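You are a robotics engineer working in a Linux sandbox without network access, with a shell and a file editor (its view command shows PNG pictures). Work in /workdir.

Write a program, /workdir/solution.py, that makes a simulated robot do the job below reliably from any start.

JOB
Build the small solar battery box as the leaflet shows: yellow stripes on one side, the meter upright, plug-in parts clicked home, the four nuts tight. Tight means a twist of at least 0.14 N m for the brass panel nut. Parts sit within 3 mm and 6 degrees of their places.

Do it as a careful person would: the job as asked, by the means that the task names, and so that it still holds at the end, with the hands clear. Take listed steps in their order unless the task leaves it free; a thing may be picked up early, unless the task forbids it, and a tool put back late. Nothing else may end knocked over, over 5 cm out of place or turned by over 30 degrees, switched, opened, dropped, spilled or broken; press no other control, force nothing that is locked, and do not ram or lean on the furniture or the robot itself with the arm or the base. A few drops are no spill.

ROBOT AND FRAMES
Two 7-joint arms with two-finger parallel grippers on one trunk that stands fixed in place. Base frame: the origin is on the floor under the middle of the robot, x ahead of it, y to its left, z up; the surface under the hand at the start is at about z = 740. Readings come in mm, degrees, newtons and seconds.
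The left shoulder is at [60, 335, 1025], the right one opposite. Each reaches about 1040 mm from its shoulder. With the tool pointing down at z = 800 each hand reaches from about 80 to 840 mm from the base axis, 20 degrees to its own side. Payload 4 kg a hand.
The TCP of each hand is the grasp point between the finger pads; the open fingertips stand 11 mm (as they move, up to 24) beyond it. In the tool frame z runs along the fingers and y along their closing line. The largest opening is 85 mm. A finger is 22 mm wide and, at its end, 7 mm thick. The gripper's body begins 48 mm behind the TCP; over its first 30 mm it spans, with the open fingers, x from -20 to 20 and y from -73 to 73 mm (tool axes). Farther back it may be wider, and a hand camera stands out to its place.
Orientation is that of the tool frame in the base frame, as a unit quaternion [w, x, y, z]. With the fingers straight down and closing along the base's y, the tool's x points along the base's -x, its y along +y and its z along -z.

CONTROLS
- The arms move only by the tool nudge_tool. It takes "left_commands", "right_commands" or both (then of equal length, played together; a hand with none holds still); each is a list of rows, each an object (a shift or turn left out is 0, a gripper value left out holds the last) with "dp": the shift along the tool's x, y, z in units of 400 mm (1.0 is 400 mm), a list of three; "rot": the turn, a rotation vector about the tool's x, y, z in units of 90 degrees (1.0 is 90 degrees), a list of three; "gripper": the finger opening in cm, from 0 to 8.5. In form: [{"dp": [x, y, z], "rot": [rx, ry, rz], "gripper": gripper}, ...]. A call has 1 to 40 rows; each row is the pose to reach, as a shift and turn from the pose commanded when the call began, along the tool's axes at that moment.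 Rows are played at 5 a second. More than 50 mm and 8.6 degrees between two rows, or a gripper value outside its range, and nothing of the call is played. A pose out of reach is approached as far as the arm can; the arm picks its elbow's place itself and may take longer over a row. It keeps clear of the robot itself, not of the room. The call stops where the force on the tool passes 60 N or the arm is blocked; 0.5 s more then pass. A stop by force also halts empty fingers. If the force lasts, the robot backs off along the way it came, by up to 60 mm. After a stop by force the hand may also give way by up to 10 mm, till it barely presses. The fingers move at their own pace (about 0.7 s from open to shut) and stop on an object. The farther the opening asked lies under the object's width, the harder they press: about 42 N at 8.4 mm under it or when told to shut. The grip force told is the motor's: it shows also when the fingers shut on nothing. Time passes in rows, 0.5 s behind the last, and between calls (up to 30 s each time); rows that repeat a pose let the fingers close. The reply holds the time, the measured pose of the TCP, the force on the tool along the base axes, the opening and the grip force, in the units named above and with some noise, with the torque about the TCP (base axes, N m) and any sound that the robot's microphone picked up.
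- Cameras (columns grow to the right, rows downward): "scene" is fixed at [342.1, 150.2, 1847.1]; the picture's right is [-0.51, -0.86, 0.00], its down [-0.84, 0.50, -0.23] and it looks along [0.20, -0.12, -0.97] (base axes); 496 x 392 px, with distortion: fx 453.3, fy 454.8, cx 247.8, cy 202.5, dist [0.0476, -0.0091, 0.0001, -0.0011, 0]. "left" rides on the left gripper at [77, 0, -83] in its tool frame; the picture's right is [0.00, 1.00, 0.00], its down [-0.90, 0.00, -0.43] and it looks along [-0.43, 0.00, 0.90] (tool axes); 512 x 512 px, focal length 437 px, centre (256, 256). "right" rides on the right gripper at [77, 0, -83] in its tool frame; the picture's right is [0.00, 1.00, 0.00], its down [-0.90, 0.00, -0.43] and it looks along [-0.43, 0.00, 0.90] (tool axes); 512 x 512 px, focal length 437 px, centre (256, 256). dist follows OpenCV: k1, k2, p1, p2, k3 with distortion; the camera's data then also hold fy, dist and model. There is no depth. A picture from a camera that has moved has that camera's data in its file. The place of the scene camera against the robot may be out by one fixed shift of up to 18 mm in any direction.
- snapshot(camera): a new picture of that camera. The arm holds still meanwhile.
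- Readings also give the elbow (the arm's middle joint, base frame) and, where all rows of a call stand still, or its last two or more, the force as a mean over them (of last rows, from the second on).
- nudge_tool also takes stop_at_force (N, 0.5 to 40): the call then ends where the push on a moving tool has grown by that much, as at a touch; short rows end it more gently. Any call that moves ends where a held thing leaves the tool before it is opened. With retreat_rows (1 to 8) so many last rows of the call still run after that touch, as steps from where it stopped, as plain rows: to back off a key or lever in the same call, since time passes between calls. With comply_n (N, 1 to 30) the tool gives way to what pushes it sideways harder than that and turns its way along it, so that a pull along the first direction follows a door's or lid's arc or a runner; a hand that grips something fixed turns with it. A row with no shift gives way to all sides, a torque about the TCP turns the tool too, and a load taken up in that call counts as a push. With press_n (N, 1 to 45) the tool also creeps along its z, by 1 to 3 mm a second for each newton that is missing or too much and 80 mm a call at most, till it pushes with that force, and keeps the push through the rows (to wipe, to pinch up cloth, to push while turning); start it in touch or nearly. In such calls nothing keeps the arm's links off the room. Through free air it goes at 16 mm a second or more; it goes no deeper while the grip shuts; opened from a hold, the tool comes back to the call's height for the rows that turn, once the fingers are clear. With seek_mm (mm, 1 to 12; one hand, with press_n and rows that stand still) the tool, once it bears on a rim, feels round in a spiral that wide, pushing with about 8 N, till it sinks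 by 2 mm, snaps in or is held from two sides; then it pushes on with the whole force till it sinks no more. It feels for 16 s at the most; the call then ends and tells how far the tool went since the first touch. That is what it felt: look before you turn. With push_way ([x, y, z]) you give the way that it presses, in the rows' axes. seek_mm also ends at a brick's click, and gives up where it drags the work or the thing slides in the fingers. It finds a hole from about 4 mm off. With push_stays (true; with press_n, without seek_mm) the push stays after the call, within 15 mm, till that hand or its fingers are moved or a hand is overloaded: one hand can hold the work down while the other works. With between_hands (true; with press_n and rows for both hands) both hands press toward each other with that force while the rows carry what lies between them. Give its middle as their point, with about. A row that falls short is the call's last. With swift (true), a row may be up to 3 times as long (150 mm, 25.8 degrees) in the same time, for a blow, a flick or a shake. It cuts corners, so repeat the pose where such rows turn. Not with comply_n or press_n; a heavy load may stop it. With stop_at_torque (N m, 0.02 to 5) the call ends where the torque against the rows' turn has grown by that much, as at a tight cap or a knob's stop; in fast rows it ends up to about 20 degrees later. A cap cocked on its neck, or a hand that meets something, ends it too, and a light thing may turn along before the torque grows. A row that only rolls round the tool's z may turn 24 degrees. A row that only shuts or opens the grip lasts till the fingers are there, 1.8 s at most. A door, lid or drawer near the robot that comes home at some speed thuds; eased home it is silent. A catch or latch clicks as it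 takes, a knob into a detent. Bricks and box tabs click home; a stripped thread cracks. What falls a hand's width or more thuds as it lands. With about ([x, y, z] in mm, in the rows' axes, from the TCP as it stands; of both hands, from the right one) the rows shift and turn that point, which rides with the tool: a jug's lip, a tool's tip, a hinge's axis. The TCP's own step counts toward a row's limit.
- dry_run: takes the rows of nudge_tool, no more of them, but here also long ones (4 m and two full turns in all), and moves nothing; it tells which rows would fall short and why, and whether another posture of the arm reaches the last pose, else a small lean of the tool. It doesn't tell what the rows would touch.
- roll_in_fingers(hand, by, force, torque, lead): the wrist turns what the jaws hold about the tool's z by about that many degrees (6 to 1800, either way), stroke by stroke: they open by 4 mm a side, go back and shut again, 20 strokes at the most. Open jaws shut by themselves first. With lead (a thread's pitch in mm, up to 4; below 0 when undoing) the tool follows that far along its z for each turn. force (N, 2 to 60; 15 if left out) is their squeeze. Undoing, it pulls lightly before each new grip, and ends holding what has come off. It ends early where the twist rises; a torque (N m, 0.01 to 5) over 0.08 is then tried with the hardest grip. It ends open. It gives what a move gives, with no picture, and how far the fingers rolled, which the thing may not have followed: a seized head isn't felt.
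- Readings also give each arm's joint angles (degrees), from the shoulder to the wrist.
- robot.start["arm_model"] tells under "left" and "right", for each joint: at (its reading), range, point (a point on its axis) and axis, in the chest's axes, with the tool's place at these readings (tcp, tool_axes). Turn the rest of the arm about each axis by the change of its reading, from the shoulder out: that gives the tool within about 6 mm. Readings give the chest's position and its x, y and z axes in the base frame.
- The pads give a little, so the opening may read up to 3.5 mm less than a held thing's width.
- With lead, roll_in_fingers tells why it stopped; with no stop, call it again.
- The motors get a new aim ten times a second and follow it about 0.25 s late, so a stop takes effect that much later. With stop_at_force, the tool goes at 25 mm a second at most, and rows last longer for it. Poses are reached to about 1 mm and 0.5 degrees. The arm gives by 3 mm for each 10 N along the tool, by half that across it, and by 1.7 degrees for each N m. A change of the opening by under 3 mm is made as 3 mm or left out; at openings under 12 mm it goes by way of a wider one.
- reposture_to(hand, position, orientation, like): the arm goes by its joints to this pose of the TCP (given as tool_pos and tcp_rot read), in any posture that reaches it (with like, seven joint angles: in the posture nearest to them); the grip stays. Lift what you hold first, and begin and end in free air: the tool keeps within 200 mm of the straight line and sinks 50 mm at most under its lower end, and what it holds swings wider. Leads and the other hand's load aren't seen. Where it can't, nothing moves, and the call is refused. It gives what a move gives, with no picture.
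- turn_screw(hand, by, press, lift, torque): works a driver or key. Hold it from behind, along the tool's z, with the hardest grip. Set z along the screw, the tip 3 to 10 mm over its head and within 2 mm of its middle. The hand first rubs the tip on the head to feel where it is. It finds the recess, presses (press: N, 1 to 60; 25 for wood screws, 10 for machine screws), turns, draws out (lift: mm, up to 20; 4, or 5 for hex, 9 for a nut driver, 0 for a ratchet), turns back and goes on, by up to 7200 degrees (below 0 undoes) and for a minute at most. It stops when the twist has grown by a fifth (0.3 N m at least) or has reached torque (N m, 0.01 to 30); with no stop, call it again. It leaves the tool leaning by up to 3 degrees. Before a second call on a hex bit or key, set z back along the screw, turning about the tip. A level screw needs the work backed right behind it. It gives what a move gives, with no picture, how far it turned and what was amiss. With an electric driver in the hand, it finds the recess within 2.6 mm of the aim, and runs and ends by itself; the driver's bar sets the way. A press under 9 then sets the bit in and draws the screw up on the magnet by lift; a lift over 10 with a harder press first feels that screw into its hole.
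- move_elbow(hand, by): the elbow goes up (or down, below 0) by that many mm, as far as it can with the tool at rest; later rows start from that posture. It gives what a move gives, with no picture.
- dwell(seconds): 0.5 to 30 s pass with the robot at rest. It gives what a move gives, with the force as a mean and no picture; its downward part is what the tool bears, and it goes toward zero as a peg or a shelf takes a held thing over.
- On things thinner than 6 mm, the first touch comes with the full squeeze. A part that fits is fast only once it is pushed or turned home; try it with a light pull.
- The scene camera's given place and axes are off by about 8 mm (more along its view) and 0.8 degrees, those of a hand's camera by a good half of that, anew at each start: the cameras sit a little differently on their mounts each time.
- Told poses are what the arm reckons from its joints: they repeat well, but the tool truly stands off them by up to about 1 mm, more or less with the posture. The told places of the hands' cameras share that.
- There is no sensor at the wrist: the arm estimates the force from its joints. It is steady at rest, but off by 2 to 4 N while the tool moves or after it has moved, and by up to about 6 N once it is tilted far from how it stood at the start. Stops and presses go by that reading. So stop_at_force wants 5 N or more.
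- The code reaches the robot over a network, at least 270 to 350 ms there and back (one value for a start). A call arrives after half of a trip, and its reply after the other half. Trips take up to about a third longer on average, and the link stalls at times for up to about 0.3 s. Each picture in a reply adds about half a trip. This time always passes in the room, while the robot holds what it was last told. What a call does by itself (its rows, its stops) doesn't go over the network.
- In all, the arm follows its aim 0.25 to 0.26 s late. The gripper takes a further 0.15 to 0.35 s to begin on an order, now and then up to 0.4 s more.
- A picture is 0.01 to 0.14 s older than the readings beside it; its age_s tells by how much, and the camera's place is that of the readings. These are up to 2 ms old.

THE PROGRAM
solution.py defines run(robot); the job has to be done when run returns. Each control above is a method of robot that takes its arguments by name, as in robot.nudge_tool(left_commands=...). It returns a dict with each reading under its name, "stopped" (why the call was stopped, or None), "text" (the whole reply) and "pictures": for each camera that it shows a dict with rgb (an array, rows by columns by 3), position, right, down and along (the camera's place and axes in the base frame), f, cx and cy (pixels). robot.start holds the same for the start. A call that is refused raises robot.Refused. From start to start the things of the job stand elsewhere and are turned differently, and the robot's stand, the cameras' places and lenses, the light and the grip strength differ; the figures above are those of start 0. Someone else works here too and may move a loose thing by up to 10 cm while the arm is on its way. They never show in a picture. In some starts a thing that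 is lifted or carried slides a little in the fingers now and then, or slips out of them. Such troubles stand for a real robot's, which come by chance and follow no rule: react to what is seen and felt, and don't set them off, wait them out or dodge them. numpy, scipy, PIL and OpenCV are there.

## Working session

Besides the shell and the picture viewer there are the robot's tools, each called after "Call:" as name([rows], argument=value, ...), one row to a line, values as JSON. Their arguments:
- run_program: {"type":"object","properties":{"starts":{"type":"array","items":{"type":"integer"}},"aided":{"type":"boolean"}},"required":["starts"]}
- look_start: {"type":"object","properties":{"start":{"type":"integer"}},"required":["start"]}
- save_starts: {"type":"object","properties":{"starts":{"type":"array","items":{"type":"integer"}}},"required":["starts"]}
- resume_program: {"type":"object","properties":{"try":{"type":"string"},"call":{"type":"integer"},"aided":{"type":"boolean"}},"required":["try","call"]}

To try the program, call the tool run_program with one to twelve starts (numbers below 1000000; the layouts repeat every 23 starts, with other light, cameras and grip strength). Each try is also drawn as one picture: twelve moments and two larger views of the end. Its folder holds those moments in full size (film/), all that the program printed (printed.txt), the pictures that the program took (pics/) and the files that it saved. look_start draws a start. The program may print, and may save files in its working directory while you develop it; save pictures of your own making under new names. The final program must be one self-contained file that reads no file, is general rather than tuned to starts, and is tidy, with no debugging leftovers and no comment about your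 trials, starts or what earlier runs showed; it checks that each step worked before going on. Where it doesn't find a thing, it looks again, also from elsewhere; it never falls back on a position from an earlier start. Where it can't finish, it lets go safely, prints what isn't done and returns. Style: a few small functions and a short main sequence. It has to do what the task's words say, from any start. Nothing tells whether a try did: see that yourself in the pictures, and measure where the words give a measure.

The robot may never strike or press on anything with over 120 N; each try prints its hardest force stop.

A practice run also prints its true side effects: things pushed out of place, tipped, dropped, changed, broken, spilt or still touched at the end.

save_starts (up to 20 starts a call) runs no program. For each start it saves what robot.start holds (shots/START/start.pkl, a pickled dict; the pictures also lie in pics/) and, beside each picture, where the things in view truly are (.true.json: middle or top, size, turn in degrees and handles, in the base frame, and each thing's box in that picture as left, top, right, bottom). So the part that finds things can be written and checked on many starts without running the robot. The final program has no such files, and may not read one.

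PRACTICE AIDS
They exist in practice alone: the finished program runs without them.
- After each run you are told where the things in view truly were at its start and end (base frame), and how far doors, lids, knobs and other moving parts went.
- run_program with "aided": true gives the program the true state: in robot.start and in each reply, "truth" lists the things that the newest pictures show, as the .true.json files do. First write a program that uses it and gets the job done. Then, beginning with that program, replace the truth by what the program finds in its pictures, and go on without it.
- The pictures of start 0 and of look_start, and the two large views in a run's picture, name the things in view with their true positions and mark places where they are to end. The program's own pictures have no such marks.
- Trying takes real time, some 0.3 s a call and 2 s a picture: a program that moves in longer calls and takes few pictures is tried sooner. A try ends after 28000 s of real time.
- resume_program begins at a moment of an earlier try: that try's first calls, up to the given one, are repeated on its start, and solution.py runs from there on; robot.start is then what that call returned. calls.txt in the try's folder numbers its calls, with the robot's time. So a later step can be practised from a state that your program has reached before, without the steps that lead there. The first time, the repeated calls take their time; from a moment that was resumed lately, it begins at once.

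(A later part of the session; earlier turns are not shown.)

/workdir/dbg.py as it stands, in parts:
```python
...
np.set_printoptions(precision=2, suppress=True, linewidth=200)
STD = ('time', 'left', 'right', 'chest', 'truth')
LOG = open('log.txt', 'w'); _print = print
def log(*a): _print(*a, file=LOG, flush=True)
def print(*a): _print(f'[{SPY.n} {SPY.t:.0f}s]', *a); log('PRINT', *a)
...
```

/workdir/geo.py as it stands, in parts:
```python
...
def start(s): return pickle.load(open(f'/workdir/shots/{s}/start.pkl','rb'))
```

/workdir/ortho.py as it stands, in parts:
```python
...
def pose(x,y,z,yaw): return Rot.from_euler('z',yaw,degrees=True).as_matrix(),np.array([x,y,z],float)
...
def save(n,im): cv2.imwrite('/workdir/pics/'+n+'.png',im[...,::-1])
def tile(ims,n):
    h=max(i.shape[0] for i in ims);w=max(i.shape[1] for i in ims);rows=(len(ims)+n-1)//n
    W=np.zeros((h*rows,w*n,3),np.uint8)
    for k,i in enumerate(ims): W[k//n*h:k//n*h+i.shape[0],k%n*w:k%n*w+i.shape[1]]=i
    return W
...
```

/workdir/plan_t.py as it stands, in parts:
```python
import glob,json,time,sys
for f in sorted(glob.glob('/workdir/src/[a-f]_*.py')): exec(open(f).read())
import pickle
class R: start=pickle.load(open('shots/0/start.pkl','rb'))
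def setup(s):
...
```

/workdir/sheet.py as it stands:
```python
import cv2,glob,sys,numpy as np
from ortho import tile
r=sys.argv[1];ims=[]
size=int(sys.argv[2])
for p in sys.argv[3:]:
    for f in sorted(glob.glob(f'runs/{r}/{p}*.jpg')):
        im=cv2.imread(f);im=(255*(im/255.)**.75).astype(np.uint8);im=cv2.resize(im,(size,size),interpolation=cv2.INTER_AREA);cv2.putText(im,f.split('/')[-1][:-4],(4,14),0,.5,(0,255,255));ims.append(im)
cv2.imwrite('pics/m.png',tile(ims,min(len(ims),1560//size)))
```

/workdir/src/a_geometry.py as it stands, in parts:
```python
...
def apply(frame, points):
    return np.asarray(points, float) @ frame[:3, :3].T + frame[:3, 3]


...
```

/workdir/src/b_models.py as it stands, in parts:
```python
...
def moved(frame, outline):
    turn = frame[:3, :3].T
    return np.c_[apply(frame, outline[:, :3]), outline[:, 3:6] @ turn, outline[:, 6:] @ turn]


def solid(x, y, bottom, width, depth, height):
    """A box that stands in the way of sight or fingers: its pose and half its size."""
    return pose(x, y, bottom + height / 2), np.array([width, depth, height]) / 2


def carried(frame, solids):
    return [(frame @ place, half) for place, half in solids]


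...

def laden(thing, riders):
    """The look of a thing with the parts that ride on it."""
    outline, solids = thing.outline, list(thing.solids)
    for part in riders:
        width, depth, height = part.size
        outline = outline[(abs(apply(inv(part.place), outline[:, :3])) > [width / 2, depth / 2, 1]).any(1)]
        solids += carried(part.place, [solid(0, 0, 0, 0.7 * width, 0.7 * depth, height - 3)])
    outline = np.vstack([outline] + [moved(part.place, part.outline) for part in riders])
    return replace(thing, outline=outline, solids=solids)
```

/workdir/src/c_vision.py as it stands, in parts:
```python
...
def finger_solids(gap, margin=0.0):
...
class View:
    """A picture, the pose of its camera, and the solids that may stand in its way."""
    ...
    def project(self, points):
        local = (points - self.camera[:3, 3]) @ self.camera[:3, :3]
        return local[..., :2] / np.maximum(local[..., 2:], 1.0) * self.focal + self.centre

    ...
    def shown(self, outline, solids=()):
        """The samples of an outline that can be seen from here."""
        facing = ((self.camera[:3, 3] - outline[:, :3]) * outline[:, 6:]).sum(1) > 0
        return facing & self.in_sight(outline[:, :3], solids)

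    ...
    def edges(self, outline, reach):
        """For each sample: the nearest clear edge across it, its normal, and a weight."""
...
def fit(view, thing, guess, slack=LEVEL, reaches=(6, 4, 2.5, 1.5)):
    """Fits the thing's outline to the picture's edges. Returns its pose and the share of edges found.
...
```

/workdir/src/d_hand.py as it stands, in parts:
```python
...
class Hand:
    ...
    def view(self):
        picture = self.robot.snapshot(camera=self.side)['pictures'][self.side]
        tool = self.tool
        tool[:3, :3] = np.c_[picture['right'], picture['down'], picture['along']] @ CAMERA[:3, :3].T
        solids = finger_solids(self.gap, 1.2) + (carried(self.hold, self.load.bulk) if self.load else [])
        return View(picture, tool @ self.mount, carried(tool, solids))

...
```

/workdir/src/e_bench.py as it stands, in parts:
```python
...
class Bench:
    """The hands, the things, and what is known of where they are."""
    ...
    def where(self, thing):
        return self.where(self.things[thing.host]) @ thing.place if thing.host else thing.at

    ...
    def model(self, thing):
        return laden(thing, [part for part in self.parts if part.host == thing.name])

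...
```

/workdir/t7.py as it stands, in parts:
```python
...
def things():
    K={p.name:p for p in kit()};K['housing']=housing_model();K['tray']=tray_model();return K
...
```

```bash
cd /workdir; grep -E "^(TAKE|PUT|PRINT)|60 N|blocked" runs/018_start2/log.txt | cut -c1-230; grep -A8 "^ROLL" runs/018_start2/log.txt | head -40 | cut -c1-330
```

```text
TAKE battery left yaw 101 -> 102 lean 0 w 43
PUT battery [] [ 1.1  -7.86  6.7  -0.02 -0.16 -0.37]
TAKE black link left yaw 88 -> 192 lean 0 w 14
PUT black link ['heard: snap'] [-0.3   1.23  0.5  -0.09  0.24  0.04]
TAKE red link left yaw 148 -> 282 lean 3 w 54
PUT red link ['heard: snap'] [-0.19  0.11  0.6   0.28 -0.26 -0.17]
TAKE relay right yaw -157 -> -157 lean 9 w 24
TAKE relay right yaw -68 -> -79 lean 0 w 24
PUT relay ['heard: snap'] [-0.09  0.12 -0.1  -0.09 -0.07 -0.18]
TAKE controller right yaw -67 -> -79 lean 0 w 24
PUT controller ['heard: snap'] [-0.84  0.29 -0.6   0.16 -0.02  0.16]
TAKE orange fuse right yaw -158 -> -169 lean 0 w 6
  #152 t372.6 nudge r n16  [530.0, 35.9, 890.6] F[0.4, 0.4, -0.7] M[-0.13, -0.13, 0.08] gap6.0 stops so far: 1, the hardest at 60 N | stopped in row 16 (right hand): the force on the tool passed its limit at 60 N (the readings are
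  #153 t375.5 nudge r n23 {'stop_at_force': 7} [530.8, 35.7, 858.6] F[2.4, -0.5, -1.5] M[0.01, 0.32, -0.07] gap6.0 stops so far: 1, the hardest at 60 N | stopped in row 11 (right hand): the force on the tool changed by as much as 
  #154 t377.6 nudge r n6 {'press_n': 25} [530.8, 35.7, 822.9] F[1.8, -1.1, 1.7] M[0.21, 0.25, 0.02] gap6.0 stops so far: 1, the hardest at 60 N
  #155 t389.6 nudge r n3 {'press_n': 25, 'seek_mm': 4} [530.7, 32.3, 800.6] F[1.2, -1.5, 2.3] M[0.19, 0.2, 0.13] gap6.0 the right tool went since the first touch: [-0.2, -3.6, -6.8] | heard: snap | stops so far: 1, the hardest at 
PUT orange fuse ['heard: snap'] [ 0.16  0.08 -0.11  3.63  0.56  0.04]
  #156 t391.3 nudge r n2  [530.7, 32.4, 800.6] F[1.2, -1.3, 1.5] M[0.22, 0.13, 0.12] gap10.8 stops so far: 1, the hardest at 60 N
  #157 t392.4 nudge r n1  [530.2, 31.6, 839.7] F[-0.6, -1.4, -3.3] M[0.12, 0.04, -0.09] gap10.8 stops so far: 1, the hardest at 60 N
  #158 t394.1 nudge r n1  [539.1, 34.4, 870.0] F[-2.7, -1.3, -0.8] M[0.15, -0.48, 0.02] gap60.0 stops so far: 1, the hardest at 60 N
  #160 t399.4 nudge l n8  [577.6, 378.9, 1004.9] F[-0.1, -1.0, -1.6] M[0.22, -0.07, -0.01] gap85.2 stops so far: 1, the hardest at 60 N
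  #162 t406.4 nudge l n8  [583.0, 126.8, 1010.9] F[1.4, 9.7, -1.4] M[-0.33, -0.04, 0.27] gap85.2 stops so far: 1, the hardest at 60 N
  #164 t416.4 nudge l n24  [403.0, 449.0, 997.6] F[0.5, -0.6, -2.0] M[0.14, 0.0, 0.06] gap85.2 stops so far: 1, the hardest at 60 N
  #165 t422.8 nudge r n24  [634.8, -181.8, 1009.3] F[0.1, 0.6, 1.9] M[-0.11, -0.2, -0.09] gap84.8 stops so far: 1, the hardest at 60 N
  #167 t432.8 nudge r n24  [399.5, -450.3, 1001.1] F[-0.2, 0.2, -0.2] M[-0.01, -0.06, -0.01] gap84.8 stops so far: 1, the hardest at 60 N
  #168 t438.6 nudge l n24  [501.5, 512.1, 1010.9] F[-0.2, -0.7, -1.2] M[0.09, -0.11, 0.06] gap85.2 stops so far: 1, the hardest at 60 N
  #170 t446.7 nudge l n14  [501.7, -7.8, 1006.9] F[-0.9, 2.7, -1.9] M[-0.28, -0.12, 0.25] gap85.2 stops so far: 1, the hardest at 60 N
TAKE purple fuse right yaw -158 -> -169 lean 0 w 6
  #172 t457.6 nudge l n24  [400.9, 450.9, 1000.1] F[-0.5, -0.7, -1.6] M[0.18, -0.17, 0.12] gap85.2 stops so far: 1, the hardest at 60 N
  #173 t461.9 nudge r n12  [689.2, -202.7, 855.3] F[0.3, -0.2, -1.0] M[0.0, 0.09, 0.02] gap18.5 stops so far: 1, the hardest at 60 N
  #175 t464.0 nudge r n2  [678.8, -206.3, 805.7] F[-0.6, 0.8, 0.6] M[-0.3, -0.08, 0.01] gap18.5 stops so far: 1, the hardest at 60 N
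  #176 t465.7 nudge r n1 {'stop_at_force': 10} [677.7, -205.5, 788.4] F[2.0, 0.2, -1.2] M[-0.15, 0.3, 0.02] gap18.5 stops so far: 1, the hardest at 60 N
  #177 t467.5 nudge r n2  [677.8, -205.4, 788.6] F[2.0, 0.1, -0.7] M[-0.16, 0.33, 0.02] gap6.0 stops so far: 1, the hardest at 60 N
  #179 t469.4 nudge r n2  [677.2, -205.6, 799.5] F[1.4, 0.6, 0.3] M[-0.25, -0.01, -0.04] gap6.0 stops so far: 1, the hardest at 60 N
  #180 t473.0 nudge r n10  [580.0, 41.0, 906.3] F[1.3, -0.7, -0.4] M[0.14, 0.17, -0.04] gap6.0 stops so far: 1, the hardest at 60 N
  #182 t481.3 nudge r n14  [397.6, -448.5, 1002.9] F[1.6, -1.2, -1.4] M[0.06, 0.2, 0.07] gap6.0 stops so far: 1, the hardest at 60 N
  #183 t487.0 nudge l n24  [581.2, 372.1, 1010.5] F[-1.3, 0.4, -1.3] M[0.1, -0.24, -0.12] gap85.2 stops so far: 1, the hardest at 60 N
  #185 t494.6 nudge l n8  [580.7, 122.8, 1009.8] F[-1.0, 0.8, -1.6] M[-0.02, -0.13, 0.08] gap85.2 stops so far: 1, the hardest at 60 N
  #187 t503.4 nudge r n16  [568.1, 33.2, 972.4] F[1.3, 0.7, -0.9] M[-0.23, 0.06, -0.08] gap6.0 stops so far: 1, the hardest at 60 N
  #188 t507.3 nudge r n36 {'stop_at_force': 7} [568.0, 33.5, 960.4] F[-0.8, -0.8, 1.3] M[0.16, -0.21, -0.02] gap6.0 stops so far: 1, the hardest at 60 N | stopped in row 6 (right hand): the force on the tool changed by as much as 
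  #189 t509.2 nudge r n6 {'press_n': 25} [570.4, 34.5, 948.8] F[0.5, -1.9, 14.9] M[0.54, -0.46, -0.04] gap6.0 stops so far: 1, the hardest at 60 N
  #190 t526.4 nudge r n3 {'press_n': 25, 'seek_mm': 4} [569.8, 31.3, 955.9] F[-0.6, -2.4, 7.6] M[0.7, -0.51, -0.09] gap6.0 the right tool went since the first touch: [-0.6, -3.1, 7.1] | stops so far: 1, the hardest at 60 N
  #191 t528.1 nudge r n6 {'press_n': 38} [571.5, 31.6, 942.5] F[0.3, -2.1, 21.3] M[0.77, -0.92, -0.02] gap6.0 stops so far: 1, the hardest at 60 N
PUT purple fuse [] [  9.02   1.31 141.91   1.28   1.25   3.73]
  #192 t531.3 nudge r n2  [574.0, 34.6, 956.3] F[1.7, 0.3, 1.0] M[-0.13, 0.13, -0.01] gap10.8 heard: thud | stops so far: 1, the hardest at 60 N
  #193 t532.5 nudge r n1  [567.4, 30.7, 967.0] F[0.4, 1.2, -0.8] M[-0.25, -0.01, 0.11] gap10.8 stops so far: 1, the hardest at 60 N
  #194 t538.0 nudge r n3  [578.4, 39.9, 894.2] F[-2.0, -5.7, 17.9] M[1.2, -0.66, 0.03] gap60.8 stops so far: 1, the hardest at 60 N
  #196 t544.5 nudge l n8  [579.4, 373.8, 1009.0] F[-0.4, 0.4, -0.8] M[0.01, -0.09, 0.0] gap85.2 stops so far: 1, the hardest at 60 N
  #198 t552.4 nudge l n8  [581.5, 123.6, 1012.7] F[-0.1, 6.6, 1.7] M[-0.4, 0.11, 0.24] gap84.8 stops so far: 1, the hardest at 60 N
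  #200 t563.6 nudge l n24  [400.2, 449.9, 999.6] F[0.2, 0.2, -1.0] M[0.04, -0.12, 0.0] gap85.2 stops so far: 1, the hardest at 60 N
  #201 t569.9 nudge r n23  [632.6, -174.7, 999.8] F[0.3, 0.1, 0.2] M[-0.16, 0.01, 0.03] gap85.2 stops so far: 1, the hardest at 60 N
  #203 t580.5 nudge r n24  [400.7, -450.9, 999.4] F[0.8, 0.2, -2.4] M[0.0, 0.12, 0.06] gap85.2 stops so far: 1, the hardest at 60 N
  #204 t586.2 nudge l n24  [500.6, 512.7, 1010.3] F[0.3, 0.5, -0.7] M[0.06, -0.04, 0.06] gap85.2 stops so far: 1, the hardest at 60 N
  #206 t596.5 nudge l n14  [500.6, -7.5, 1011.6] F[0.2, -0.5, -1.2] M[0.16, -0.03, 0.15] gap85.2 stops so far: 1, the hardest at 60 N
  #208 t604.3 nudge l n9  [643.4, 251.3, 1009.7] F[-1.0, -0.5, -0.9] M[0.14, -0.25, 0.08] gap85.2 stops so far: 1, the hardest at 60 N
  #210 t616.4 nudge l n24  [400.6, 450.4, 999.2] F[0.1, 0.2, -0.2] M[0.09, -0.1, -0.01] gap85.2 stops so far: 1, the hardest at 60 N
  #211 t622.2 nudge r n24  [605.7, -82.7, 1009.2] F[0.9, -0.2, -1.1] M[0.01, 0.19, -0.02] gap85.2 stops so far: 1, the hardest at 60 N
TAKE panel left yaw 102 -> 101 lean 0 w 13
  #213 t633.6 nudge r n24  [399.1, -448.9, 1000.0] F[0.8, 0.5, 1.1] M[0.03, 0.04, 0.11] gap85.2 stops so far: 1, the hardest at 60 N
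  #214 t637.8 nudge l n12  [622.8, 333.7, 853.4] F[-0.2, -0.8, -1.5] M[0.23, -0.06, 0.08] gap25.5 stops so far: 1, the hardest at 60 N
  #216 t639.6 nudge l n2  [621.7, 346.0, 805.2] F[0.3, 0.5, 0.1] M[-0.02, -0.05, 0.08] gap25.5 stops so far: 1, the hardest at 60 N
  #217 t641.8 nudge l n1 {'stop_at_force': 10} [622.3, 345.1, 774.5] F[-0.1, -0.1, -0.9] M[-0.02, -0.1, 0.13] gap25.5 stops so far: 1, the hardest at 60 N
  #218 t643.6 nudge l n2  [622.1, 344.6, 774.3] F[-0.5, -0.2, -2.3] M[-0.08, -0.15, 0.07] gap13.5 stops so far: 1, the hardest at 60 N
  #220 t645.6 nudge l n3  [621.7, 345.0, 792.3] F[-0.9, 1.1, -4.3] M[-0.13, -0.15, -0.1] gap13.5 stops so far: 1, the hardest at 60 N
  #221 t649.1 nudge l n12  [569.4, 70.9, 910.2] F[-0.4, 0.2, -2.7] M[0.02, 0.02, 0.01] gap13.5 stops so far: 1, the hardest at 60 N
  #223 t650.9 nudge l n2  [566.5, 81.1, 870.8] F[-0.6, 1.2, -2.7] M[-0.12, -0.07, 0.02] gap13.5 stops so far: 1, the hardest at 60 N
  #224 t653.0 nudge l n6 {'stop_at_force': 7} [567.0, 80.3, 850.1] F[0.1, -0.1, -0.6] M[-0.11, -0.04, 0.09] gap13.5 stops so far: 1, the hardest at 60 N
  #225 t655.1 nudge l n6 {'press_n': 10} [567.3, 80.1, 850.1] F[-2.0, 1.1, 7.7] M[0.17, 0.08, 0.17] gap13.5 stops so far: 1, the hardest at 60 N
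PUT panel [] [ 0.46  0.42 -0.2   0.09  0.07  0.1 ]
  #226 t657.3 nudge l n2  [567.2, 80.0, 850.2] F[0.0, 1.3, -0.8] M[-0.1, -0.03, 0.01] gap18.0 stops so far: 1, the hardest at 60 N
  #227 t658.3 nudge l n1  [567.1, 80.2, 884.3] F[0.7, -0.2, -1.8] M[0.02, 0.01, -0.04] gap18.0 stops so far: 1, the hardest at 60 N
  #228 t660.0 nudge l n2  [569.2, 70.4, 930.2] F[-0.2, -0.3, -2.2] M[0.1, -0.05, -0.02] gap59.5 stops so far: 1, the hardest at 60 N
TAKE nut 1 left yaw 202 -> 191 lean 0 w 20
  #230 t665.5 nudge l n16  [592.8, -111.4, 852.1] F[0.2, 0.0, -1.7] M[0.05, 0.05, -0.06] gap31.5 stops so far: 1, the hardest at 60 N
  #232 t667.5 nudge l n2  [583.3, -114.3, 801.9] F[-1.2, -0.7, 0.3] M[0.12, -0.32, 0.05] gap31.5 stops so far: 1, the hardest at 60 N
  #233 t669.0 nudge l n1 {'stop_at_force': 10} [583.0, -115.4, 785.4] F[-0.8, 0.0, -0.8] M[0.08, -0.15, 0.1] gap31.5 stops so far: 1, the hardest at 60 N
  #234 t670.6 nudge l n2  [583.0, -115.2, 786.2] F[-0.8, 0.0, -0.5] M[0.08, -0.14, 0.11] gap20.0 stops so far: 1, the hardest at 60 N
  #236 t672.5 nudge l n2  [582.5, -115.8, 799.8] F[-0.2, 0.2, -2.1] M[0.06, 0.04, 0.04] gap20.0 stops so far: 1, the hardest at 60 N
  #237 t675.8 nudge l n11  [615.2, 190.3, 903.3] F[0.4, 0.1, -1.0] M[0.08, 0.09, -0.05] gap20.0 stops so far: 1, the hardest at 60 N
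  #239 t677.7 nudge l n2  [603.9, 187.7, 865.0] F[-1.0, 0.3, -0.3] M[0.03, -0.2, 0.07] gap20.0 stops so far: 1, the hardest at 60 N
  #240 t679.8 nudge l n5 {'stop_at_force': 7} [604.4, 187.7, 852.7] F[-0.1, -0.6, -0.5] M[0.23, 0.0, 0.11] gap20.0 stops so far: 1, the hardest at 60 N | stopped in row 5 (left hand): the force on the tool changed by as much as wa
  #241 t681.9 nudge l n6 {'press_n': 10} [604.4, 187.7, 852.6] F[-3.7, 0.5, 10.3] M[0.29, 0.11, 0.12] gap20.0 stops so far: 1, the hardest at 60 N
PUT nut 1 [] [ 0.35  0.4   4.4   0.33 -0.15 -0.28]
  #242 t683.9 nudge l n2  [604.4, 187.7, 852.7] F[0.0, -0.6, -0.9] M[0.19, -0.02, 0.1] gap24.8 stops so far: 1, the hardest at 60 N
  #243 t685.1 nudge l n1  [604.3, 187.5, 886.0] F[0.7, 0.3, -1.1] M[-0.2, 0.04, 0.01] gap24.8 stops so far: 1, the hardest at 60 N
  #244 t686.8 nudge l n2  [615.7, 188.0, 899.1] F[-0.1, 0.0, -1.1] M[0.0, 0.03, 0.02] gap32.0 stops so far: 1, the hardest at 60 N
  #246 t688.6 nudge l n2  [604.3, 187.4, 868.5] F[-0.5, 0.5, -0.1] M[-0.06, -0.13, 0.05] gap32.0 stops so far: 1, the hardest at 60 N
  #247 t690.1 nudge l n1 {'stop_at_force': 10} [604.6, 187.7, 851.9] F[-0.1, -0.2, 0.3] M[0.16, -0.09, 0.12] gap32.0 stops so far: 1, the hardest at 60 N
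  #248 t752.4 roll_ l n0 {'by': 1800, 'force': 15, 'torque': 0.2, 'lead': 0.8} [604.9, 187.0, 849.7] F[-0.4, 1.6, 0.2] M[-0.22, -0.03, 0.1] gap29.5 stops so far: 1, the hardest at 60 N | fingers rolled: 930.0 | strokes: 6
stops so far: 1, the hardest at 60 N
  #249 t753.6 nudge l n2  [604.9, 187.0, 849.7] F[-0.3, 1.6, 0.2] M[-0.24, -0.02, 0.11] gap29.5 stops so far: 1, the hardest at 60 N
  #250 t754.8 nudge l n1  [604.7, 187.2, 889.5] F[-0.8, -0.3, -1.0] M[0.11, -0.15, -0.09] gap29.5 stops so far: 1, the hardest at 60 N
  #251 t761.3 nudge l n27  [615.7, 187.6, 914.3] F[-0.1, 0.2, -1.2] M[-0.03, -0.13, 0.07] gap60.5 stops so far: 1, the hardest at 60 N
TAKE nut 2 right yaw -157 -> -169 lean 0 w 20
  #253 t764.8 nudge l n10  [400.0, 450.2, 1000.3] F[0.2, 0.6, -1.7] M[0.06, 0.03, -0.07] gap60.5 stops so far: 1, the hardest at 60 N
  #254 t768.6 nudge r n11  [662.4, -276.3, 852.7] F[0.0, -0.7, -0.6] M[0.1, -0.07, 0.05] gap31.5 stops so far: 1, the hardest at 60 N
  #256 t770.4 nudge r n2  [650.3, -281.7, 802.0] F[0.6, -0.2, -1.2] M[0.14, 0.06, 0.08] gap31.5 stops so far: 1, the hardest at 60 N
  #257 t771.9 nudge r n1 {'stop_at_force': 10} [651.7, -282.5, 786.0] F[-0.1, -1.1, -1.4] M[0.24, -0.13, -0.02] gap31.5 stops so far: 1, the hardest at 60 N
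  #258 t773.6 nudge r n2  [651.6, -282.3, 786.3] F[-0.1, -1.1, -1.2] M[0.21, -0.14, -0.01] gap20.0 stops so far: 1, the hardest at 60 N
  #260 t775.4 nudge r n2  [651.7, -282.0, 800.3] F[1.1, -1.0, -3.2] M[0.15, 0.15, 0.1] gap20.0 stops so far: 1, the hardest at 60 N
  #261 t779.2 nudge r n11  [540.8, -23.0, 902.0] F[0.7, 1.1, -0.3] M[-0.08, 0.03, -0.01] gap20.0 stops so far: 1, the hardest at 60 N
  #263 t781.9 nudge r n2  [530.6, -24.7, 866.1] F[-1.5, 0.4, -0.8] M[-0.06, -0.23, 0.1] gap20.0 stops so far: 1, the hardest at 60 N
  #264 t783.7 nudge r n5 {'stop_at_force': 7} [530.0, -25.4, 852.9] F[-2.0, -0.2, -0.5] M[-0.04, -0.27, 0.22] gap20.0 stops so far: 1, the hardest at 60 N | stopped in row 5 (right hand): the force on the tool changed by as much a
  #265 t785.8 nudge r n6 {'press_n': 10} [530.0, -25.2, 852.8] F[-5.4, -3.9, 10.7] M[-0.09, -0.13, 0.18] gap20.0 stops so far: 1, the hardest at 60 N
PUT nut 2 [] [ 0.31 -0.35  4.5   0.08 -0.35 -0.04]
  #266 t787.8 nudge r n2  [530.1, -25.2, 852.8] F[-1.9, -0.1, -1.2] M[-0.05, -0.27, 0.15] gap24.8 stops so far: 1, the hardest at 60 N
  #267 t788.9 nudge r n1  [529.9, -24.6, 886.1] F[1.7, -0.5, -1.1] M[0.15, 0.34, 0.03] gap24.8 stops so far: 1, the hardest at 60 N
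  #268 t790.1 nudge r n2  [541.8, -24.8, 900.2] F[-0.2, 0.3, -1.1] M[0.02, 0.02, -0.02] gap32.0 stops so far: 1, the hardest at 60 N
  #270 t792.0 nudge r n2  [529.6, -25.9, 867.9] F[0.3, -1.2, -1.8] M[0.34, 0.1, -0.04] gap32.0 stops so far: 1, the hardest at 60 N
  #271 t793.5 nudge r n1 {'stop_at_force': 10} [530.3, -24.2, 851.4] F[1.3, -0.2, -2.1] M[0.01, 0.22, 0.06] gap32.0 stops so far: 1, the hardest at 60 N
  #272 t855.4 roll_ r n0 {'by': 1800, 'force': 15, 'torque': 0.2, 'lead': 0.8} [529.9, -25.7, 850.5] F[0.6, -1.0, 0.0] M[0.21, -0.06, 0.04] gap29.5 stops so far: 1, the hardest at 60 N | fingers rolled: 880.0 | strokes: 6
stops so far: 1, the hardest at 60 N
  #273 t856.6 nudge r n2  [530.0, -25.7, 850.5] F[0.6, -1.1, 0.1] M[0.21, -0.07, 0.04] gap29.5 stops so far: 1, the hardest at 60 N
  #274 t857.7 nudge r n1  [530.0, -25.7, 890.9] F[0.6, 0.4, 0.4] M[-0.06, 0.13, 0.07] gap29.5 stops so far: 1, the hardest at 60 N
  #275 t862.8 nudge r n21  [541.5, -23.8, 913.9] F[0.4, -0.3, -1.1] M[0.18, 0.02, -0.02] gap60.5 stops so far: 1, the hardest at 60 N
TAKE nut 3 right yaw -158 -> -169 lean 0 w 20
  #277 t866.0 nudge r n8  [636.5, -222.6, 850.7] F[0.8, -0.4, -1.5] M[0.1, 0.14, -0.03] gap32.5 stops so far: 1, the hardest at 60 N
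  #279 t867.9 nudge r n2  [628.3, -227.4, 802.3] F[-0.5, -0.7, 0.4] M[0.13, -0.03, 0.05] gap32.5 stops so far: 1, the hardest at 60 N
  #280 t869.5 nudge r n1 {'stop_at_force': 10} [629.0, -226.3, 786.0] F[0.8, 0.5, 0.1] M[0.01, 0.17, -0.02] gap32.5 stops so far: 1, the hardest at 60 N
  #281 t871.3 nudge r n2  [628.9, -226.3, 786.0] F[0.7, 0.4, 0.1] M[0.02, 0.15, 0.0] gap20.0 stops so far: 1, the hardest at 60 N
  #283 t873.1 nudge r n2  [628.6, -226.2, 799.7] F[-0.4, 1.4, -1.5] M[-0.11, -0.06, 0.03] gap20.0 stops so far: 1, the hardest at 60 N
  #284 t876.7 nudge r n10  [652.7, -1.3, 902.4] F[2.3, -0.9, -1.1] M[0.23, 0.29, -0.03] gap20.0 stops so far: 1, the hardest at 60 N
  #286 t878.7 nudge r n2  [642.1, -2.9, 864.2] F[-0.1, -0.6, 0.2] M[0.07, -0.08, 0.11] gap20.0 stops so far: 1, the hardest at 60 N
  #287 t880.9 nudge r n5 {'stop_at_force': 7} [642.0, -3.0, 853.2] F[0.3, -0.3, -0.7] M[-0.06, 0.08, 0.06] gap20.0 stops so far: 1, the hardest at 60 N | stopped in row 5 (right hand): the force on the tool changed by as much as w
  #288 t883.0 nudge r n6 {'press_n': 10} [642.0, -2.9, 853.1] F[-3.4, -3.4, 9.7] M[-0.13, 0.22, 0.06] gap20.0 stops so far: 1, the hardest at 60 N
PUT nut 3 [] [-0.04  0.25  5.1   0.22 -0.14  0.07]
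  #289 t885.0 nudge r n2  [642.1, -2.9, 853.1] F[0.4, 0.0, -1.2] M[-0.01, 0.13, 0.05] gap24.8 stops so far: 1, the hardest at 60 N
  #290 t886.8 nudge r n1  [641.4, -2.0, 883.5] F[-0.2, 1.5, 0.8] M[-0.37, -0.13, -0.02] gap24.8 stops so far: 1, the hardest at 60 N
  #291 t889.3 nudge r n2  [653.1, -3.1, 902.2] F[0.4, 0.2, -1.4] M[-0.01, 0.13, 0.05] gap32.0 stops so far: 1, the hardest at 60 N
  #293 t891.2 nudge r n2  [639.4, -2.6, 867.2] F[1.2, -0.3, -1.0] M[0.0, 0.18, 0.09] gap32.0 stops so far: 1, the hardest at 60 N
  #294 t892.7 nudge r n1 {'stop_at_force': 10} [640.1, -2.5, 852.5] F[-0.3, 0.2, -1.3] M[-0.03, -0.12, 0.09] gap32.0 stops so far: 1, the hardest at 60 N
  #295 t953.8 roll_ r n0 {'by': 1800, 'force': 15, 'torque': 0.2, 'lead': 0.8} [641.5, -3.5, 852.4] F[0.8, 1.2, -1.2] M[-0.18, 0.33, -0.01] gap29.5 stops so far: 1, the hardest at 60 N | fingers rolled: 860.0 | strokes: 6
stops so far: 1, the hardest at 60 N
  #296 t955.0 nudge r n2  [641.5, -3.6, 852.4] F[0.8, 1.3, -1.2] M[-0.2, 0.34, -0.01] gap29.5 stops so far: 1, the hardest at 60 N
  #297 t956.1 nudge r n1  [641.2, -3.8, 891.9] F[1.4, 0.0, -3.6] M[0.02, 0.23, 0.06] gap29.5 stops so far: 1, the hardest at 60 N
  #298 t960.6 nudge r n18  [651.6, -1.9, 914.7] F[-0.9, -1.2, 0.1] M[0.24, -0.17, 0.01] gap60.5 stops so far: 1, the hardest at 60 N
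TAKE nut 4 right yaw -158 -> -169 lean 0 w 20
  #300 t963.7 nudge r n7  [615.1, -167.6, 853.3] F[-0.5, 0.7, -0.1] M[-0.14, -0.08, -0.01] gap32.5 stops so far: 1, the hardest at 60 N
  #302 t965.5 nudge r n2  [605.0, -171.0, 801.6] F[1.6, -0.4, -1.0] M[0.08, 0.21, 0.1] gap32.5 stops so far: 1, the hardest at 60 N
  #303 t967.0 nudge r n1 {'stop_at_force': 10} [605.1, -171.5, 784.7] F[-0.3, -1.1, -1.6] M[0.15, -0.11, -0.03] gap32.5 stops so far: 1, the hardest at 60 N
  #304 t969.0 nudge r n2  [605.2, -171.5, 785.2] F[-0.3, -1.1, -1.2] M[0.15, -0.12, -0.03] gap20.0 stops so far: 1, the hardest at 60 N
  #306 t970.7 nudge r n2  [605.2, -171.5, 799.2] F[-0.3, 0.0, -2.1] M[-0.13, -0.06, -0.08] gap20.0 stops so far: 1, the hardest at 60 N
  #307 t974.1 nudge r n12  [501.6, 169.0, 901.5] F[-0.5, -2.0, -1.2] M[0.19, -0.09, -0.01] gap20.0 stops so far: 1, the hardest at 60 N
  #309 t976.0 nudge r n2  [491.9, 164.7, 864.6] F[-0.5, -2.3, -1.1] M[0.5, -0.08, 0.06] gap20.0 stops so far: 1, the hardest at 60 N
  #310 t978.1 nudge r n5 {'stop_at_force': 7} [491.9, 165.0, 852.0] F[1.3, -1.1, -1.5] M[0.15, 0.09, 0.08] gap20.0 stops so far: 1, the hardest at 60 N | stopped in row 5 (right hand): the force on the tool changed by as much as w
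  #311 t980.2 nudge r n6 {'press_n': 10} [491.9, 165.0, 851.9] F[-1.8, -4.6, 9.2] M[0.07, 0.14, 0.06] gap20.0 stops so far: 1, the hardest at 60 N
PUT nut 4 [] [ 0.02 -0.06  4.7  -0.11  0.01  0.22]
  #312 t982.2 nudge r n2  [492.0, 165.1, 852.1] F[1.0, -0.9, -2.5] M[0.21, 0.07, 0.06] gap24.8 stops so far: 1, the hardest at 60 N
  #313 t983.3 nudge r n1  [491.5, 164.8, 882.9] F[1.9, 0.0, -1.4] M[0.02, 0.34, 0.1] gap24.8 stops so far: 1, the hardest at 60 N
  #314 t984.8 nudge r n2  [503.3, 165.2, 900.9] F[-0.1, -0.2, -2.8] M[-0.04, -0.11, -0.03] gap31.5 stops so far: 1, the hardest at 60 N
  #316 t990.8 nudge r n16  [401.0, -450.5, 998.6] F[-0.1, 0.3, -1.3] M[-0.05, 0.05, -0.01] gap31.5 stops so far: 1, the hardest at 60 N
  #317 t997.2 nudge l n24  [581.2, 371.9, 1009.0] F[-0.3, 1.1, -0.5] M[-0.12, -0.09, 0.15] gap85.2 stops so far: 1, the hardest at 60 N
  #319 t1003.7 nudge l n8  [580.8, 123.7, 1009.4] F[-1.2, -0.1, -2.0] M[0.14, -0.1, 0.04] gap85.2 stops so far: 1, the hardest at 60 N
  #321 t1012.9 nudge l n24  [399.7, 449.0, 1000.5] F[-0.2, -0.6, -1.6] M[0.21, -0.1, 0.09] gap85.2 stops so far: 1, the hardest at 60 N
  #322 t1019.4 nudge r n24  [634.4, -182.6, 1008.6] F[0.7, -0.6, -0.3] M[0.2, 0.15, 0.07] gap84.8 stops so far: 1, the hardest at 60 N
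  #324 t1027.6 nudge r n24  [399.3, -449.3, 1000.4] F[0.9, 0.1, -0.9] M[0.05, 0.16, -0.08] gap84.8 stops so far: 1, the hardest at 60 N
  #325 t1033.4 nudge l n24  [500.4, 512.8, 1009.4] F[-0.5, -0.4, -0.3] M[0.13, -0.12, 0.03] gap85.2 stops so far: 1, the hardest at 60 N
  #327 t1040.2 nudge l n14  [501.1, -7.1, 1009.7] F[-1.6, -0.4, -0.7] M[0.05, -0.29, -0.06] gap85.2 stops so far: 1, the hardest at 60 N
  #329 t1045.7 nudge l n9  [643.4, 250.4, 1010.6] F[-1.2, -0.1, -0.6] M[0.05, -0.23, 0.0] gap85.2 stops so far: 1, the hardest at 60 N
  #331 t1054.1 nudge l n24  [400.2, 450.1, 1001.1] F[-0.1, -0.1, -0.3] M[0.06, 0.02, 0.05] gap85.2 stops so far: 1, the hardest at 60 N
  #332 t1059.8 nudge r n24  [603.8, -81.6, 1007.5] F[-1.4, 0.3, -0.7] M[-0.06, -0.26, 0.02] gap84.8 stops so far: 1, the hardest at 60 N
  #334 t1064.7 nudge r n8  [646.3, -323.0, 1010.5] F[-0.1, -1.2, -0.3] M[0.17, -0.15, -0.05] gap84.8 stops so far: 1, the hardest at 60 N
PRINT Stopped: cannot find panel.
  #336 t1072.7 nudge r n24  [399.6, -449.8, 1000.4] F[0.5, -0.1, -1.1] M[0.01, -0.01, -0.01] gap84.8 stops so far: 1, the hardest at 60 N
PRINT real s 1256
ROLL [   0.28    0.71    2.44    0.93    0.31 -149.73] None ['stopped', 'text', 'stops so far', 'fingers rolled', 'strokes', 'pictures']  85.2
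right_finger_force: 0.1
right_joint angles: [-0.4, 10.0, 22.6, 105.0, -4.2, 65.8, 34.3]
right_elbow: [135.0, -335.8, 1439.0]
chest position: [0.1, -0.1, 1024.6]
chest axes: [[1.0, 0.0, 0.0], [0.0, 1.0, 0.0], [0.0, 0.0, 1.0]]
stops so far: 1, the hardest at 60 N
fingers rolled: 930.0
strokes: 6
--
ROLL [ -0.34   0.83   1.64  -0.33  -0.65 160.3 ] None ['stopped', 'text', 'stops so far', 'fingers rolled', 'strokes', 'pictures'] 29.5
right_finger_force: 0.1
right_joint angles: [54.5, 49.2, 42.1, 78.9, -34.7, 65.1, -168.0]
right_elbow: [252.0, -72.0, 1296.9]
chest position: [0.1, -0.1, 1024.6]
chest axes: [[1.0, 0.0, 0.0], [0.0, 1.0, 0.0], [0.0, 0.0, 1.0]]
stops so far: 1, the hardest at 60 N
fingers rolled: 880.0
strokes: 6
--
ROLL [  1.44   1.14  -0.26   0.89  -0.15 139.4 ] None ['stopped', 'text', 'stops so far', 'fingers rolled', 'strokes', 'pictures'] 9.5
right_finger_force: 0.0
right_joint angles: [38.7, 59.9, 27.9, 47.2, -24.7, 76.6, -157.5]
right_elbow: [349.1, -106.2, 1233.0]
chest position: [0.1, -0.1, 1024.6]
chest axes: [[1.0, 0.0, 0.0], [0.0, 1.0, 0.0], [0.0, 0.0, 1.0]]
stops so far: 1, the hardest at 60 N
fingers rolled: 860.0
strokes: 6
```

```bash
cd /workdir && sed -i "s/STD = ('time', 'left', 'right', 'chest', 'truth')/STD = ('time', 'left', 'right', 'chest', 'truth', 'stops so far')/" dbg.py && cat > lg.sh <<'EOF'
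#!/bin/bash
# lg.sh RUN 'start regex' N [occurrence]
awk -v p="$2" -v n="$3" -v o="${4:-1}" '$0~p{c++} c>=o{if(k++<n)print}' runs/$1*/log.txt | sed -E 's/ M\[[^]]*\]//; s/stops so far[^|]*\|?//; s/stopped in row ([0-9]+) \([a-z]+ hand\):/STOP\1/; s/the force on the tool changed by as much as was asked//; s/nudge //; s/stop_at_force/saf/; s/ +/ /g' | cut -c1-170
EOF
chmod +x lg.sh; ./lg.sh 018 'TAKE battery' 26; grep -E "^VIEW|fit (housing|panel)" runs/018_start2/log.txt | awk '/^VIEW/{v=$2;n=0;next} n++==0{printf "%s:%s:%s ", v,substr($2,1,1),$(NF>0?0:0)~/share/?substr($0,index($0,"share")+6,4):""}' | fold -w 200
```

```text
TAKE battery left yaw 101 -> 102 lean 0 w 43
 #23 t88.2 r n24 [400.7, -450.6, 1000.1] F[0.4, -0.6, -1.3] gap85.2 
 #24 t92.1 l n12 [475.4, 379.2, 871.9] F[-0.5, 0.2, -0.4] gap55.2 
VIEW 004_battery left call 25 [475.4 379.2 871.9 101.61 179.74]
 fit battery [ 0.16 0.18 0. 0. 0. -0.02] share 0.88 at [473.39 389.28 740. -78.53 0. ]
 #26 t94.0 l n2 [473.0, 389.2, 820.5] F[0.7, 1.3, -0.2] gap55.2 
 #27 t96.0 l n1 {'saf': 10} [473.6, 388.8, 793.5] F[0.1, 0.8, -0.3] gap55.2 
 #28 t98.1 l n2 [473.9, 388.8, 793.6] F[-0.3, 0.0, 1.2] gap43.2 
VIEW 005_battery left call 29 [473.9 388.8 793.6 101.2 179.89]
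 truth held small lead battery [ 0.24 0.81 -3. ] 0.8 0
 #30 t100.0 l n2 [473.5, 389.0, 805.1] F[-0.4, -0.4, -7.5] gap43.2 
 #31 t103.2 l n12 [673.2, 117.8, 929.2] F[-0.6, -0.3, -6.3] gap42.8 
VIEW 006_battery left call 32 [673.2 117.8 929.2 101.77 179.53]
 truth held small lead battery [0.1 0.26 3.6 ] 0.2 1
 fit housing [ 0.54 0.61 0. 0. 0. -0.02] share 0.99 at [663.6 85.56 740. -78.35 0. ]
 #33 t105.2 l n3 [672.2, 128.0, 815.4] F[0.0, 0.1, -5.2] gap42.8 
 #34 t107.2 l n5 {'saf': 7} [671.3, 128.2, 805.6] F[-0.5, -0.1, -3.8] gap42.8 STOP5 
 #35 t109.3 l n6 {'press_n': 10} [671.5, 127.9, 805.3] F[-2.8, 0.7, 4.3] gap42.8 
 #36 t126.4 l n3 {'press_n': 10, 'seek_mm': 4} [664.3, 125.0, 805.3] F[0.0, -7.8, 3.8] gap42.8 the left tool went since the first touch: [-6.9, -3.0, 0.2]
PUT battery [] [ 1.1 -7.86 6.7 -0.02 -0.16 -0.37]
 #37 t128.9 l n2 [664.3, 124.9, 805.4] F[0.3, -0.2, -1.5] gap48.8 
 #38 t130.0 l n1 [664.8, 132.0, 840.2] F[-1.2, 1.0, -1.0] gap48.5 
 #39 t131.6 l n1 [673.7, 117.6, 877.3] F[-0.2, 1.0, -0.4] gap60.8 
VIEW 007_battery left call 40 [673.7 117.6 877.3 101.28 179.89]
 fit housing [ 2.06 -0.03 0. 0. 0. 0.02] share 0.35 at [663.99 83.54 740. -78.33 0. ]
 fit housing [ 0.31 -0.3 0. 0. 0. 0.49] share 0.71 at [657.36 82.2 740. -78.22 0. ]
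001_:h:0.29 002_:h:0.95 006_battery:h:0.99 007_battery:h:0.35 008_battery:h:0.34 009_battery:h:0.84 012_black_link:h:0.81 013_black_link:h:0.73 016_red_link:h:0.67 017_red_link:h:0.61 018_red_link:h:0
.27 019_red_link:h:0.74 020_red_link:h:0.80 021_red_link:h:0.71 026_relay:h:0.71 027_relay:h:0.69 030_controller:h:0.71 031_controller:h:0.71 034_orange_fuse:h:0.54 035_orange_fuse:h:0.20 036_orange_f
use:h:0.78 037_orange_fuse:h:0.59 038_orange_fuse:h:0.15 039_orange_fuse:h:0.35 040_orange_fuse:h:0.20 041_orange_fuse:h:0.13 042_orange_fuse:h:0.73 045_purple_fuse:h:0.58 046_purple_fuse:h:0.15 047_p
urple_fuse:h:0.78 048_purple_fuse:h:0.58 049_purple_fuse:h:0.23 050_purple_fuse:h:0.64 051_purple_fuse:h:0.17 052_purple_fuse:h:0.17 053_purple_fuse:h:0.64 054_purple_fuse:h:0.43 055_purple_fuse:h:0.8
0 056_panel:p:0.99 059_panel:p:0.97 062_nut_1:p:0.93 063_nut_1:p:0.70 064_nut_1:p:0.77 067_nut_2:p:0.87 068_nut_2:p:0.76 069_nut_2:p:0.73 072_nut_3:p:0.76 073_nut_3:p:0.66 074_nut_3:p:0.70 077_nut_4:p
:0.79 078_nut_4:p:0.58 079_nut_4:p:0.45 080_nut_4:p:0.22 081_nut_4:p:0.23 082_nut_4:p:0.41 083_nut_4:p:0.22 084_nut_4:p:0.22 085_nut_4:p:0.22 086_nut_4:p:0.28 
```

```bash
cd /workdir && python3 sheet.py 018_start2 520 '017*' '034*' '045*' '047*' '073*' '078*'
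```

```text
(no output)
```

View /workdir/pics/m.png

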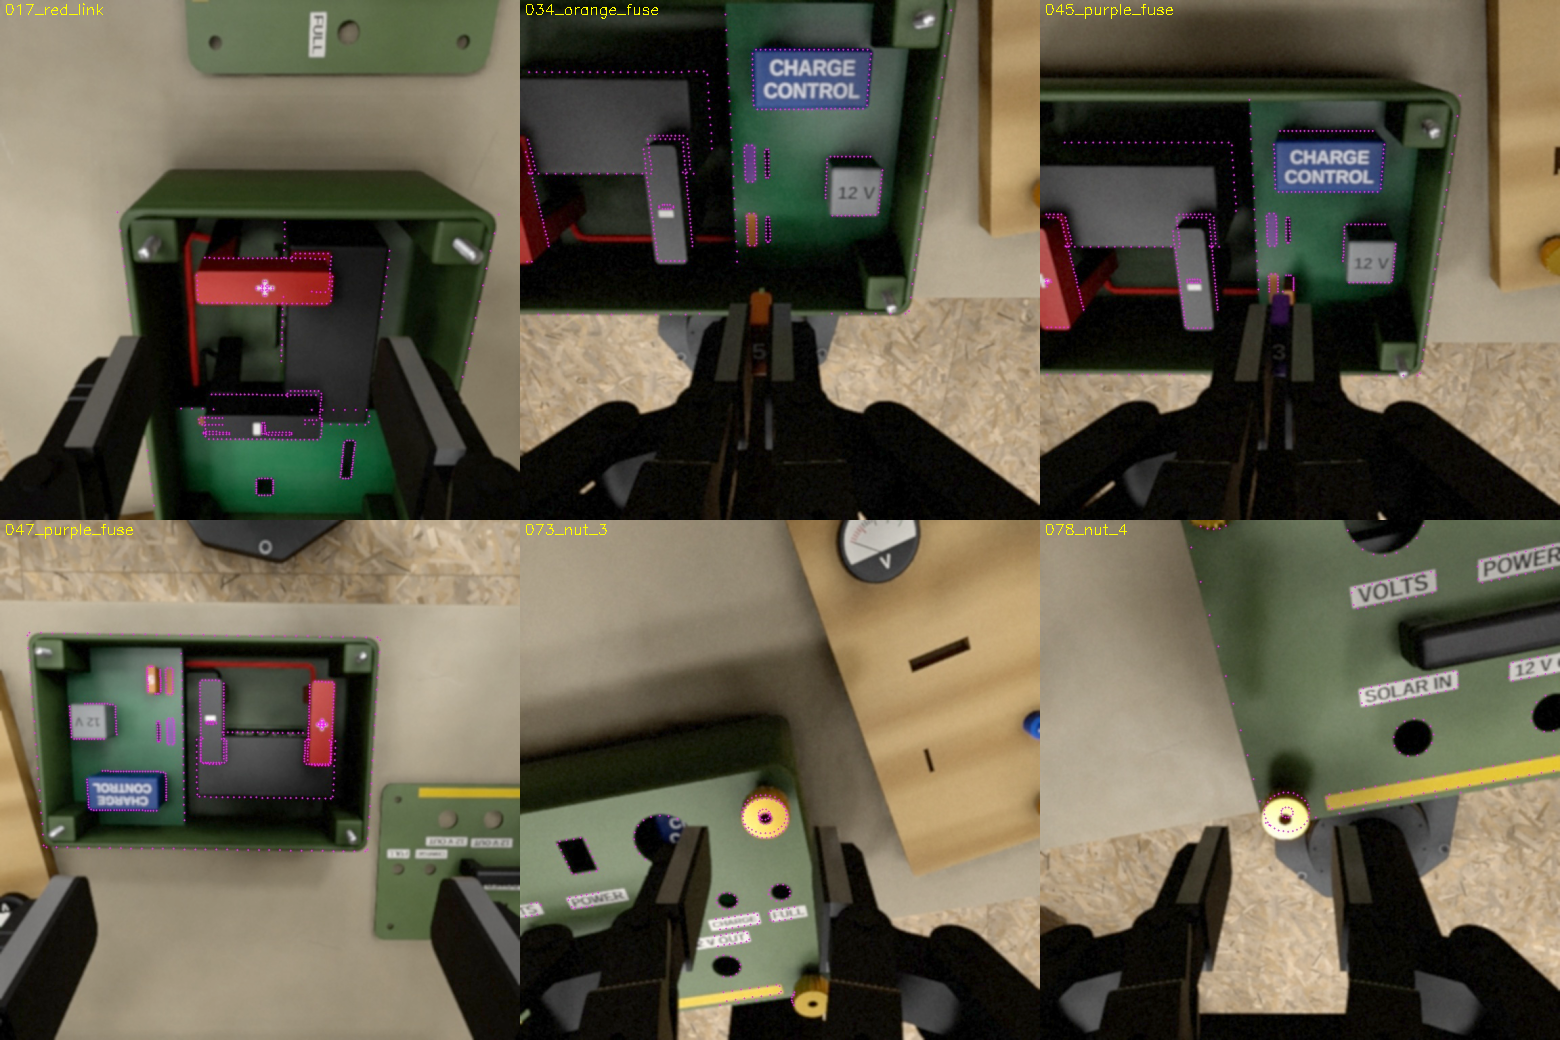

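```bash
cd /workdir && grep "truth held" runs/018_start2/log.txt | awk '{printf "%s%s", $0, (NR%2?" ->":"\n")}' | sed -E 's/ +truth held//g; s/ +/ /g; s/-> [a-z -]+\[/-> [/' | cut -c1-120
cat > t9.py <<'EOF'
import pickle,glob,time,json,sys
for f in sorted(glob.glob('/workdir/src/[a-f]_*.py')): exec(open(f).read())
np.set_printoptions(precision=2,suppress=True,linewidth=170)
class R: start=pickle.load(open('shots/0/start.pkl','rb'))
def load(f):
    raw,cam,solids,tool,gap,items,hold,truth,focal,mount,state=pickle.load(open(f,'rb'))
    b=Bench(R)
    for n,(at,host,place) in state.items(): t=b.things[n];t.at,t.host,t.place=at,host,place
    T=cam@inv(mount)
    sol=finger_solids(gap,1.2)+(carried(hold[1],b.things[hold[0]].bulk) if hold else [])
    v=View(dict(rgb=raw,f=focal,cx=256,cy=256),cam,carried(T,sol));v.tool=T;v.gap=gap;v.items=dict(items);v.hold=hold;v.truth=truth;v.name=f.split('/')[1][:3]+'/'+f.split('/')[-1][:-4];v.bench=b;v.raw=raw;v.mount=mount
    return v
def views(*pats): return [load(f) for p in pats for f in sorted(glob.glob(f'runs/{p}.pkl'))]
def overlay(view,items,s=1,gain=1.3):
    im=cv2.resize((255*(np.clip(view.image,0,255)/255.)**(1/gain)).astype(np.uint8),None,fx=s,fy=s,interpolation=cv2.INTER_CUBIC)
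    for th,fr in items:
        o=moved(fr,th.outline);o=o[view.shown(o,carried(fr,th.solids))]
        fo,ac,w=view.edges(o,1.5);ok=(abs(((view.project(o[:,:3])-fo)*ac).sum(1))<1.2)&(w>.1)
        for u,k in zip((view.project(o[:,:3])+.5)*s-.5,ok): cv2.circle(im,tuple(np.round(u).astype(int)),1,(0,255,0) if k else (255,0,255),-1)
    cv2.putText(im,view.name,(4,14),0,.5,(255,255,0));return im
from ortho import save,tile
EOF
python3 - <<'EOF'
s=open('/workdir/src/b_models.py').read()
old=s[s.index("def laden("):]
new='''def laden(thing, riders):
    """The look of a thing with the tops of the parts that ride on it."""
    outline, solids = thing.outline, list(thing.solids)
    for part in riders:
        width, depth, height = part.size
        outline = outline[(abs(apply(inv(part.place), outline[:, :3])) > [width / 2, depth / 2, 1]).any(1)]
        inset = 1.0 if width != depth or part.turns and height > 20 else 0.3 * width
        solids += carried(part.place, [solid(0, 0, 0, width - inset, depth - inset, height - 1 - 3 * (height < 15))])
    outline = np.vstack([outline] + [moved(part.place, part.outline[part.outline[:, 2] > 3]) for part in riders])
    return replace(thing, outline=outline, solids=solids)
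'''
open('/workdir/src/b_models.py','w').write(s.replace(old,new))
EOF
cat > t10.py <<'EOF'
from t9 import *
rng=np.random.default_rng(0);out=[];ims=[]
for v in views('017_start5/0*','018_start2/0*'):
    for n in ('housing','panel','tray'):
        if n in v.items and (n!='panel' or v.bench.things[n].host):
            m=v.bench.model(v.bench.things[n]);f,sh=fit(v,m,v.items[n])
            if tw0:=norm(f[:2,3]-v.bench.where(v.bench.things[n])[:2,3])>15: continue
            bad=[]
            for k in range(4):
                a=rng.uniform(0,7);g,s2=fit(v,m,f@pose(8*np.cos(a),8*np.sin(a),0,rng.normal()*2))
                if norm(g[:2,3]-f[:2,3])>1.5: bad.append(s2)
            out.append(f'{v.name[1:7]}{n[0]} {sh:.2f}/{max(bad,default=0):.2f}')
            if sh<.7: ims.append(overlay(v,[(m,f)]))
print(' | '.join(out));print(len(ims));save('m',tile(ims[:6],3))
EOF
python3 t10.py
```

```text
 small lead battery [ 0.24 0.81 -3. ] 0.8 0 -> [0.1 0.26 3.6 ] 0.2 1
 black terminal link [ 0.66 0.03 -0.5 ] 0.1 0 -> [0.61 0.31 0.1 ] 0.2 0
 red terminal link [-0.44 0.04 -0.53] -0.2 0 -> [ 0.08 -0.91 0.21] 0.4 0
 cut-off relay [-0.63 -0.58 3.46] 0.6 0 -> [1.14 0.02 3.5 ] 0.5 0
 cut-off relay [ 0.99 -0.33 3.6 ] -0.1 0 -> [0.32 0.01 4. ] 0.4 0
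 plug-in charge controller [ 0.82 -0.43 3.31] -0.4 0 -> [ 0.76 -0.85 2.75] 0.5 1
 orange blade fuse [-0.04 0.38 3.66] 0.5 1 -> [ 0.26 -0.4 2.75] -0.1 0
 purple blade fuse [ 0.13 -0.79 2.45] -0.4 1 -> [ 0.54 0.02 -0. ] 0.1 0
 green top panel [-0.35 0.22 -0.11] -0.3 0 -> [-0.24 0.71 0. ] 0.2 1
 brass panel nut [-0.15 0.35 0.1 ] -0.4 0 -> [ 0.86 -0.03 -0.01] 0.7 1
 brass panel nut [ 0.42 0.07 -0.3 ] 0.5 1 -> [ 0.16 -0.6 0. ] 0.6 0
 brass panel nut [ 0.35 -0.52 0.4 ] 0.6 0 -> [ 0.05 -0.42 0. ] 0.6 0
 brass panel nut [ 0.54 0.05 -0.7 ] -0.1 1 ->Traceback (most recent call last):
  File "/workdir/t10.py", line 7, in <module>
    if tw0:=norm(f[:2,3]-v.bench.where(v.bench.things[n])[:2,3])>15: continue
                         ~~~~~~~~~~~~~~~~~~~~~~~~~~~~~~~~^^^^^^
TypeError: 'NoneType' object is not subscriptable
```

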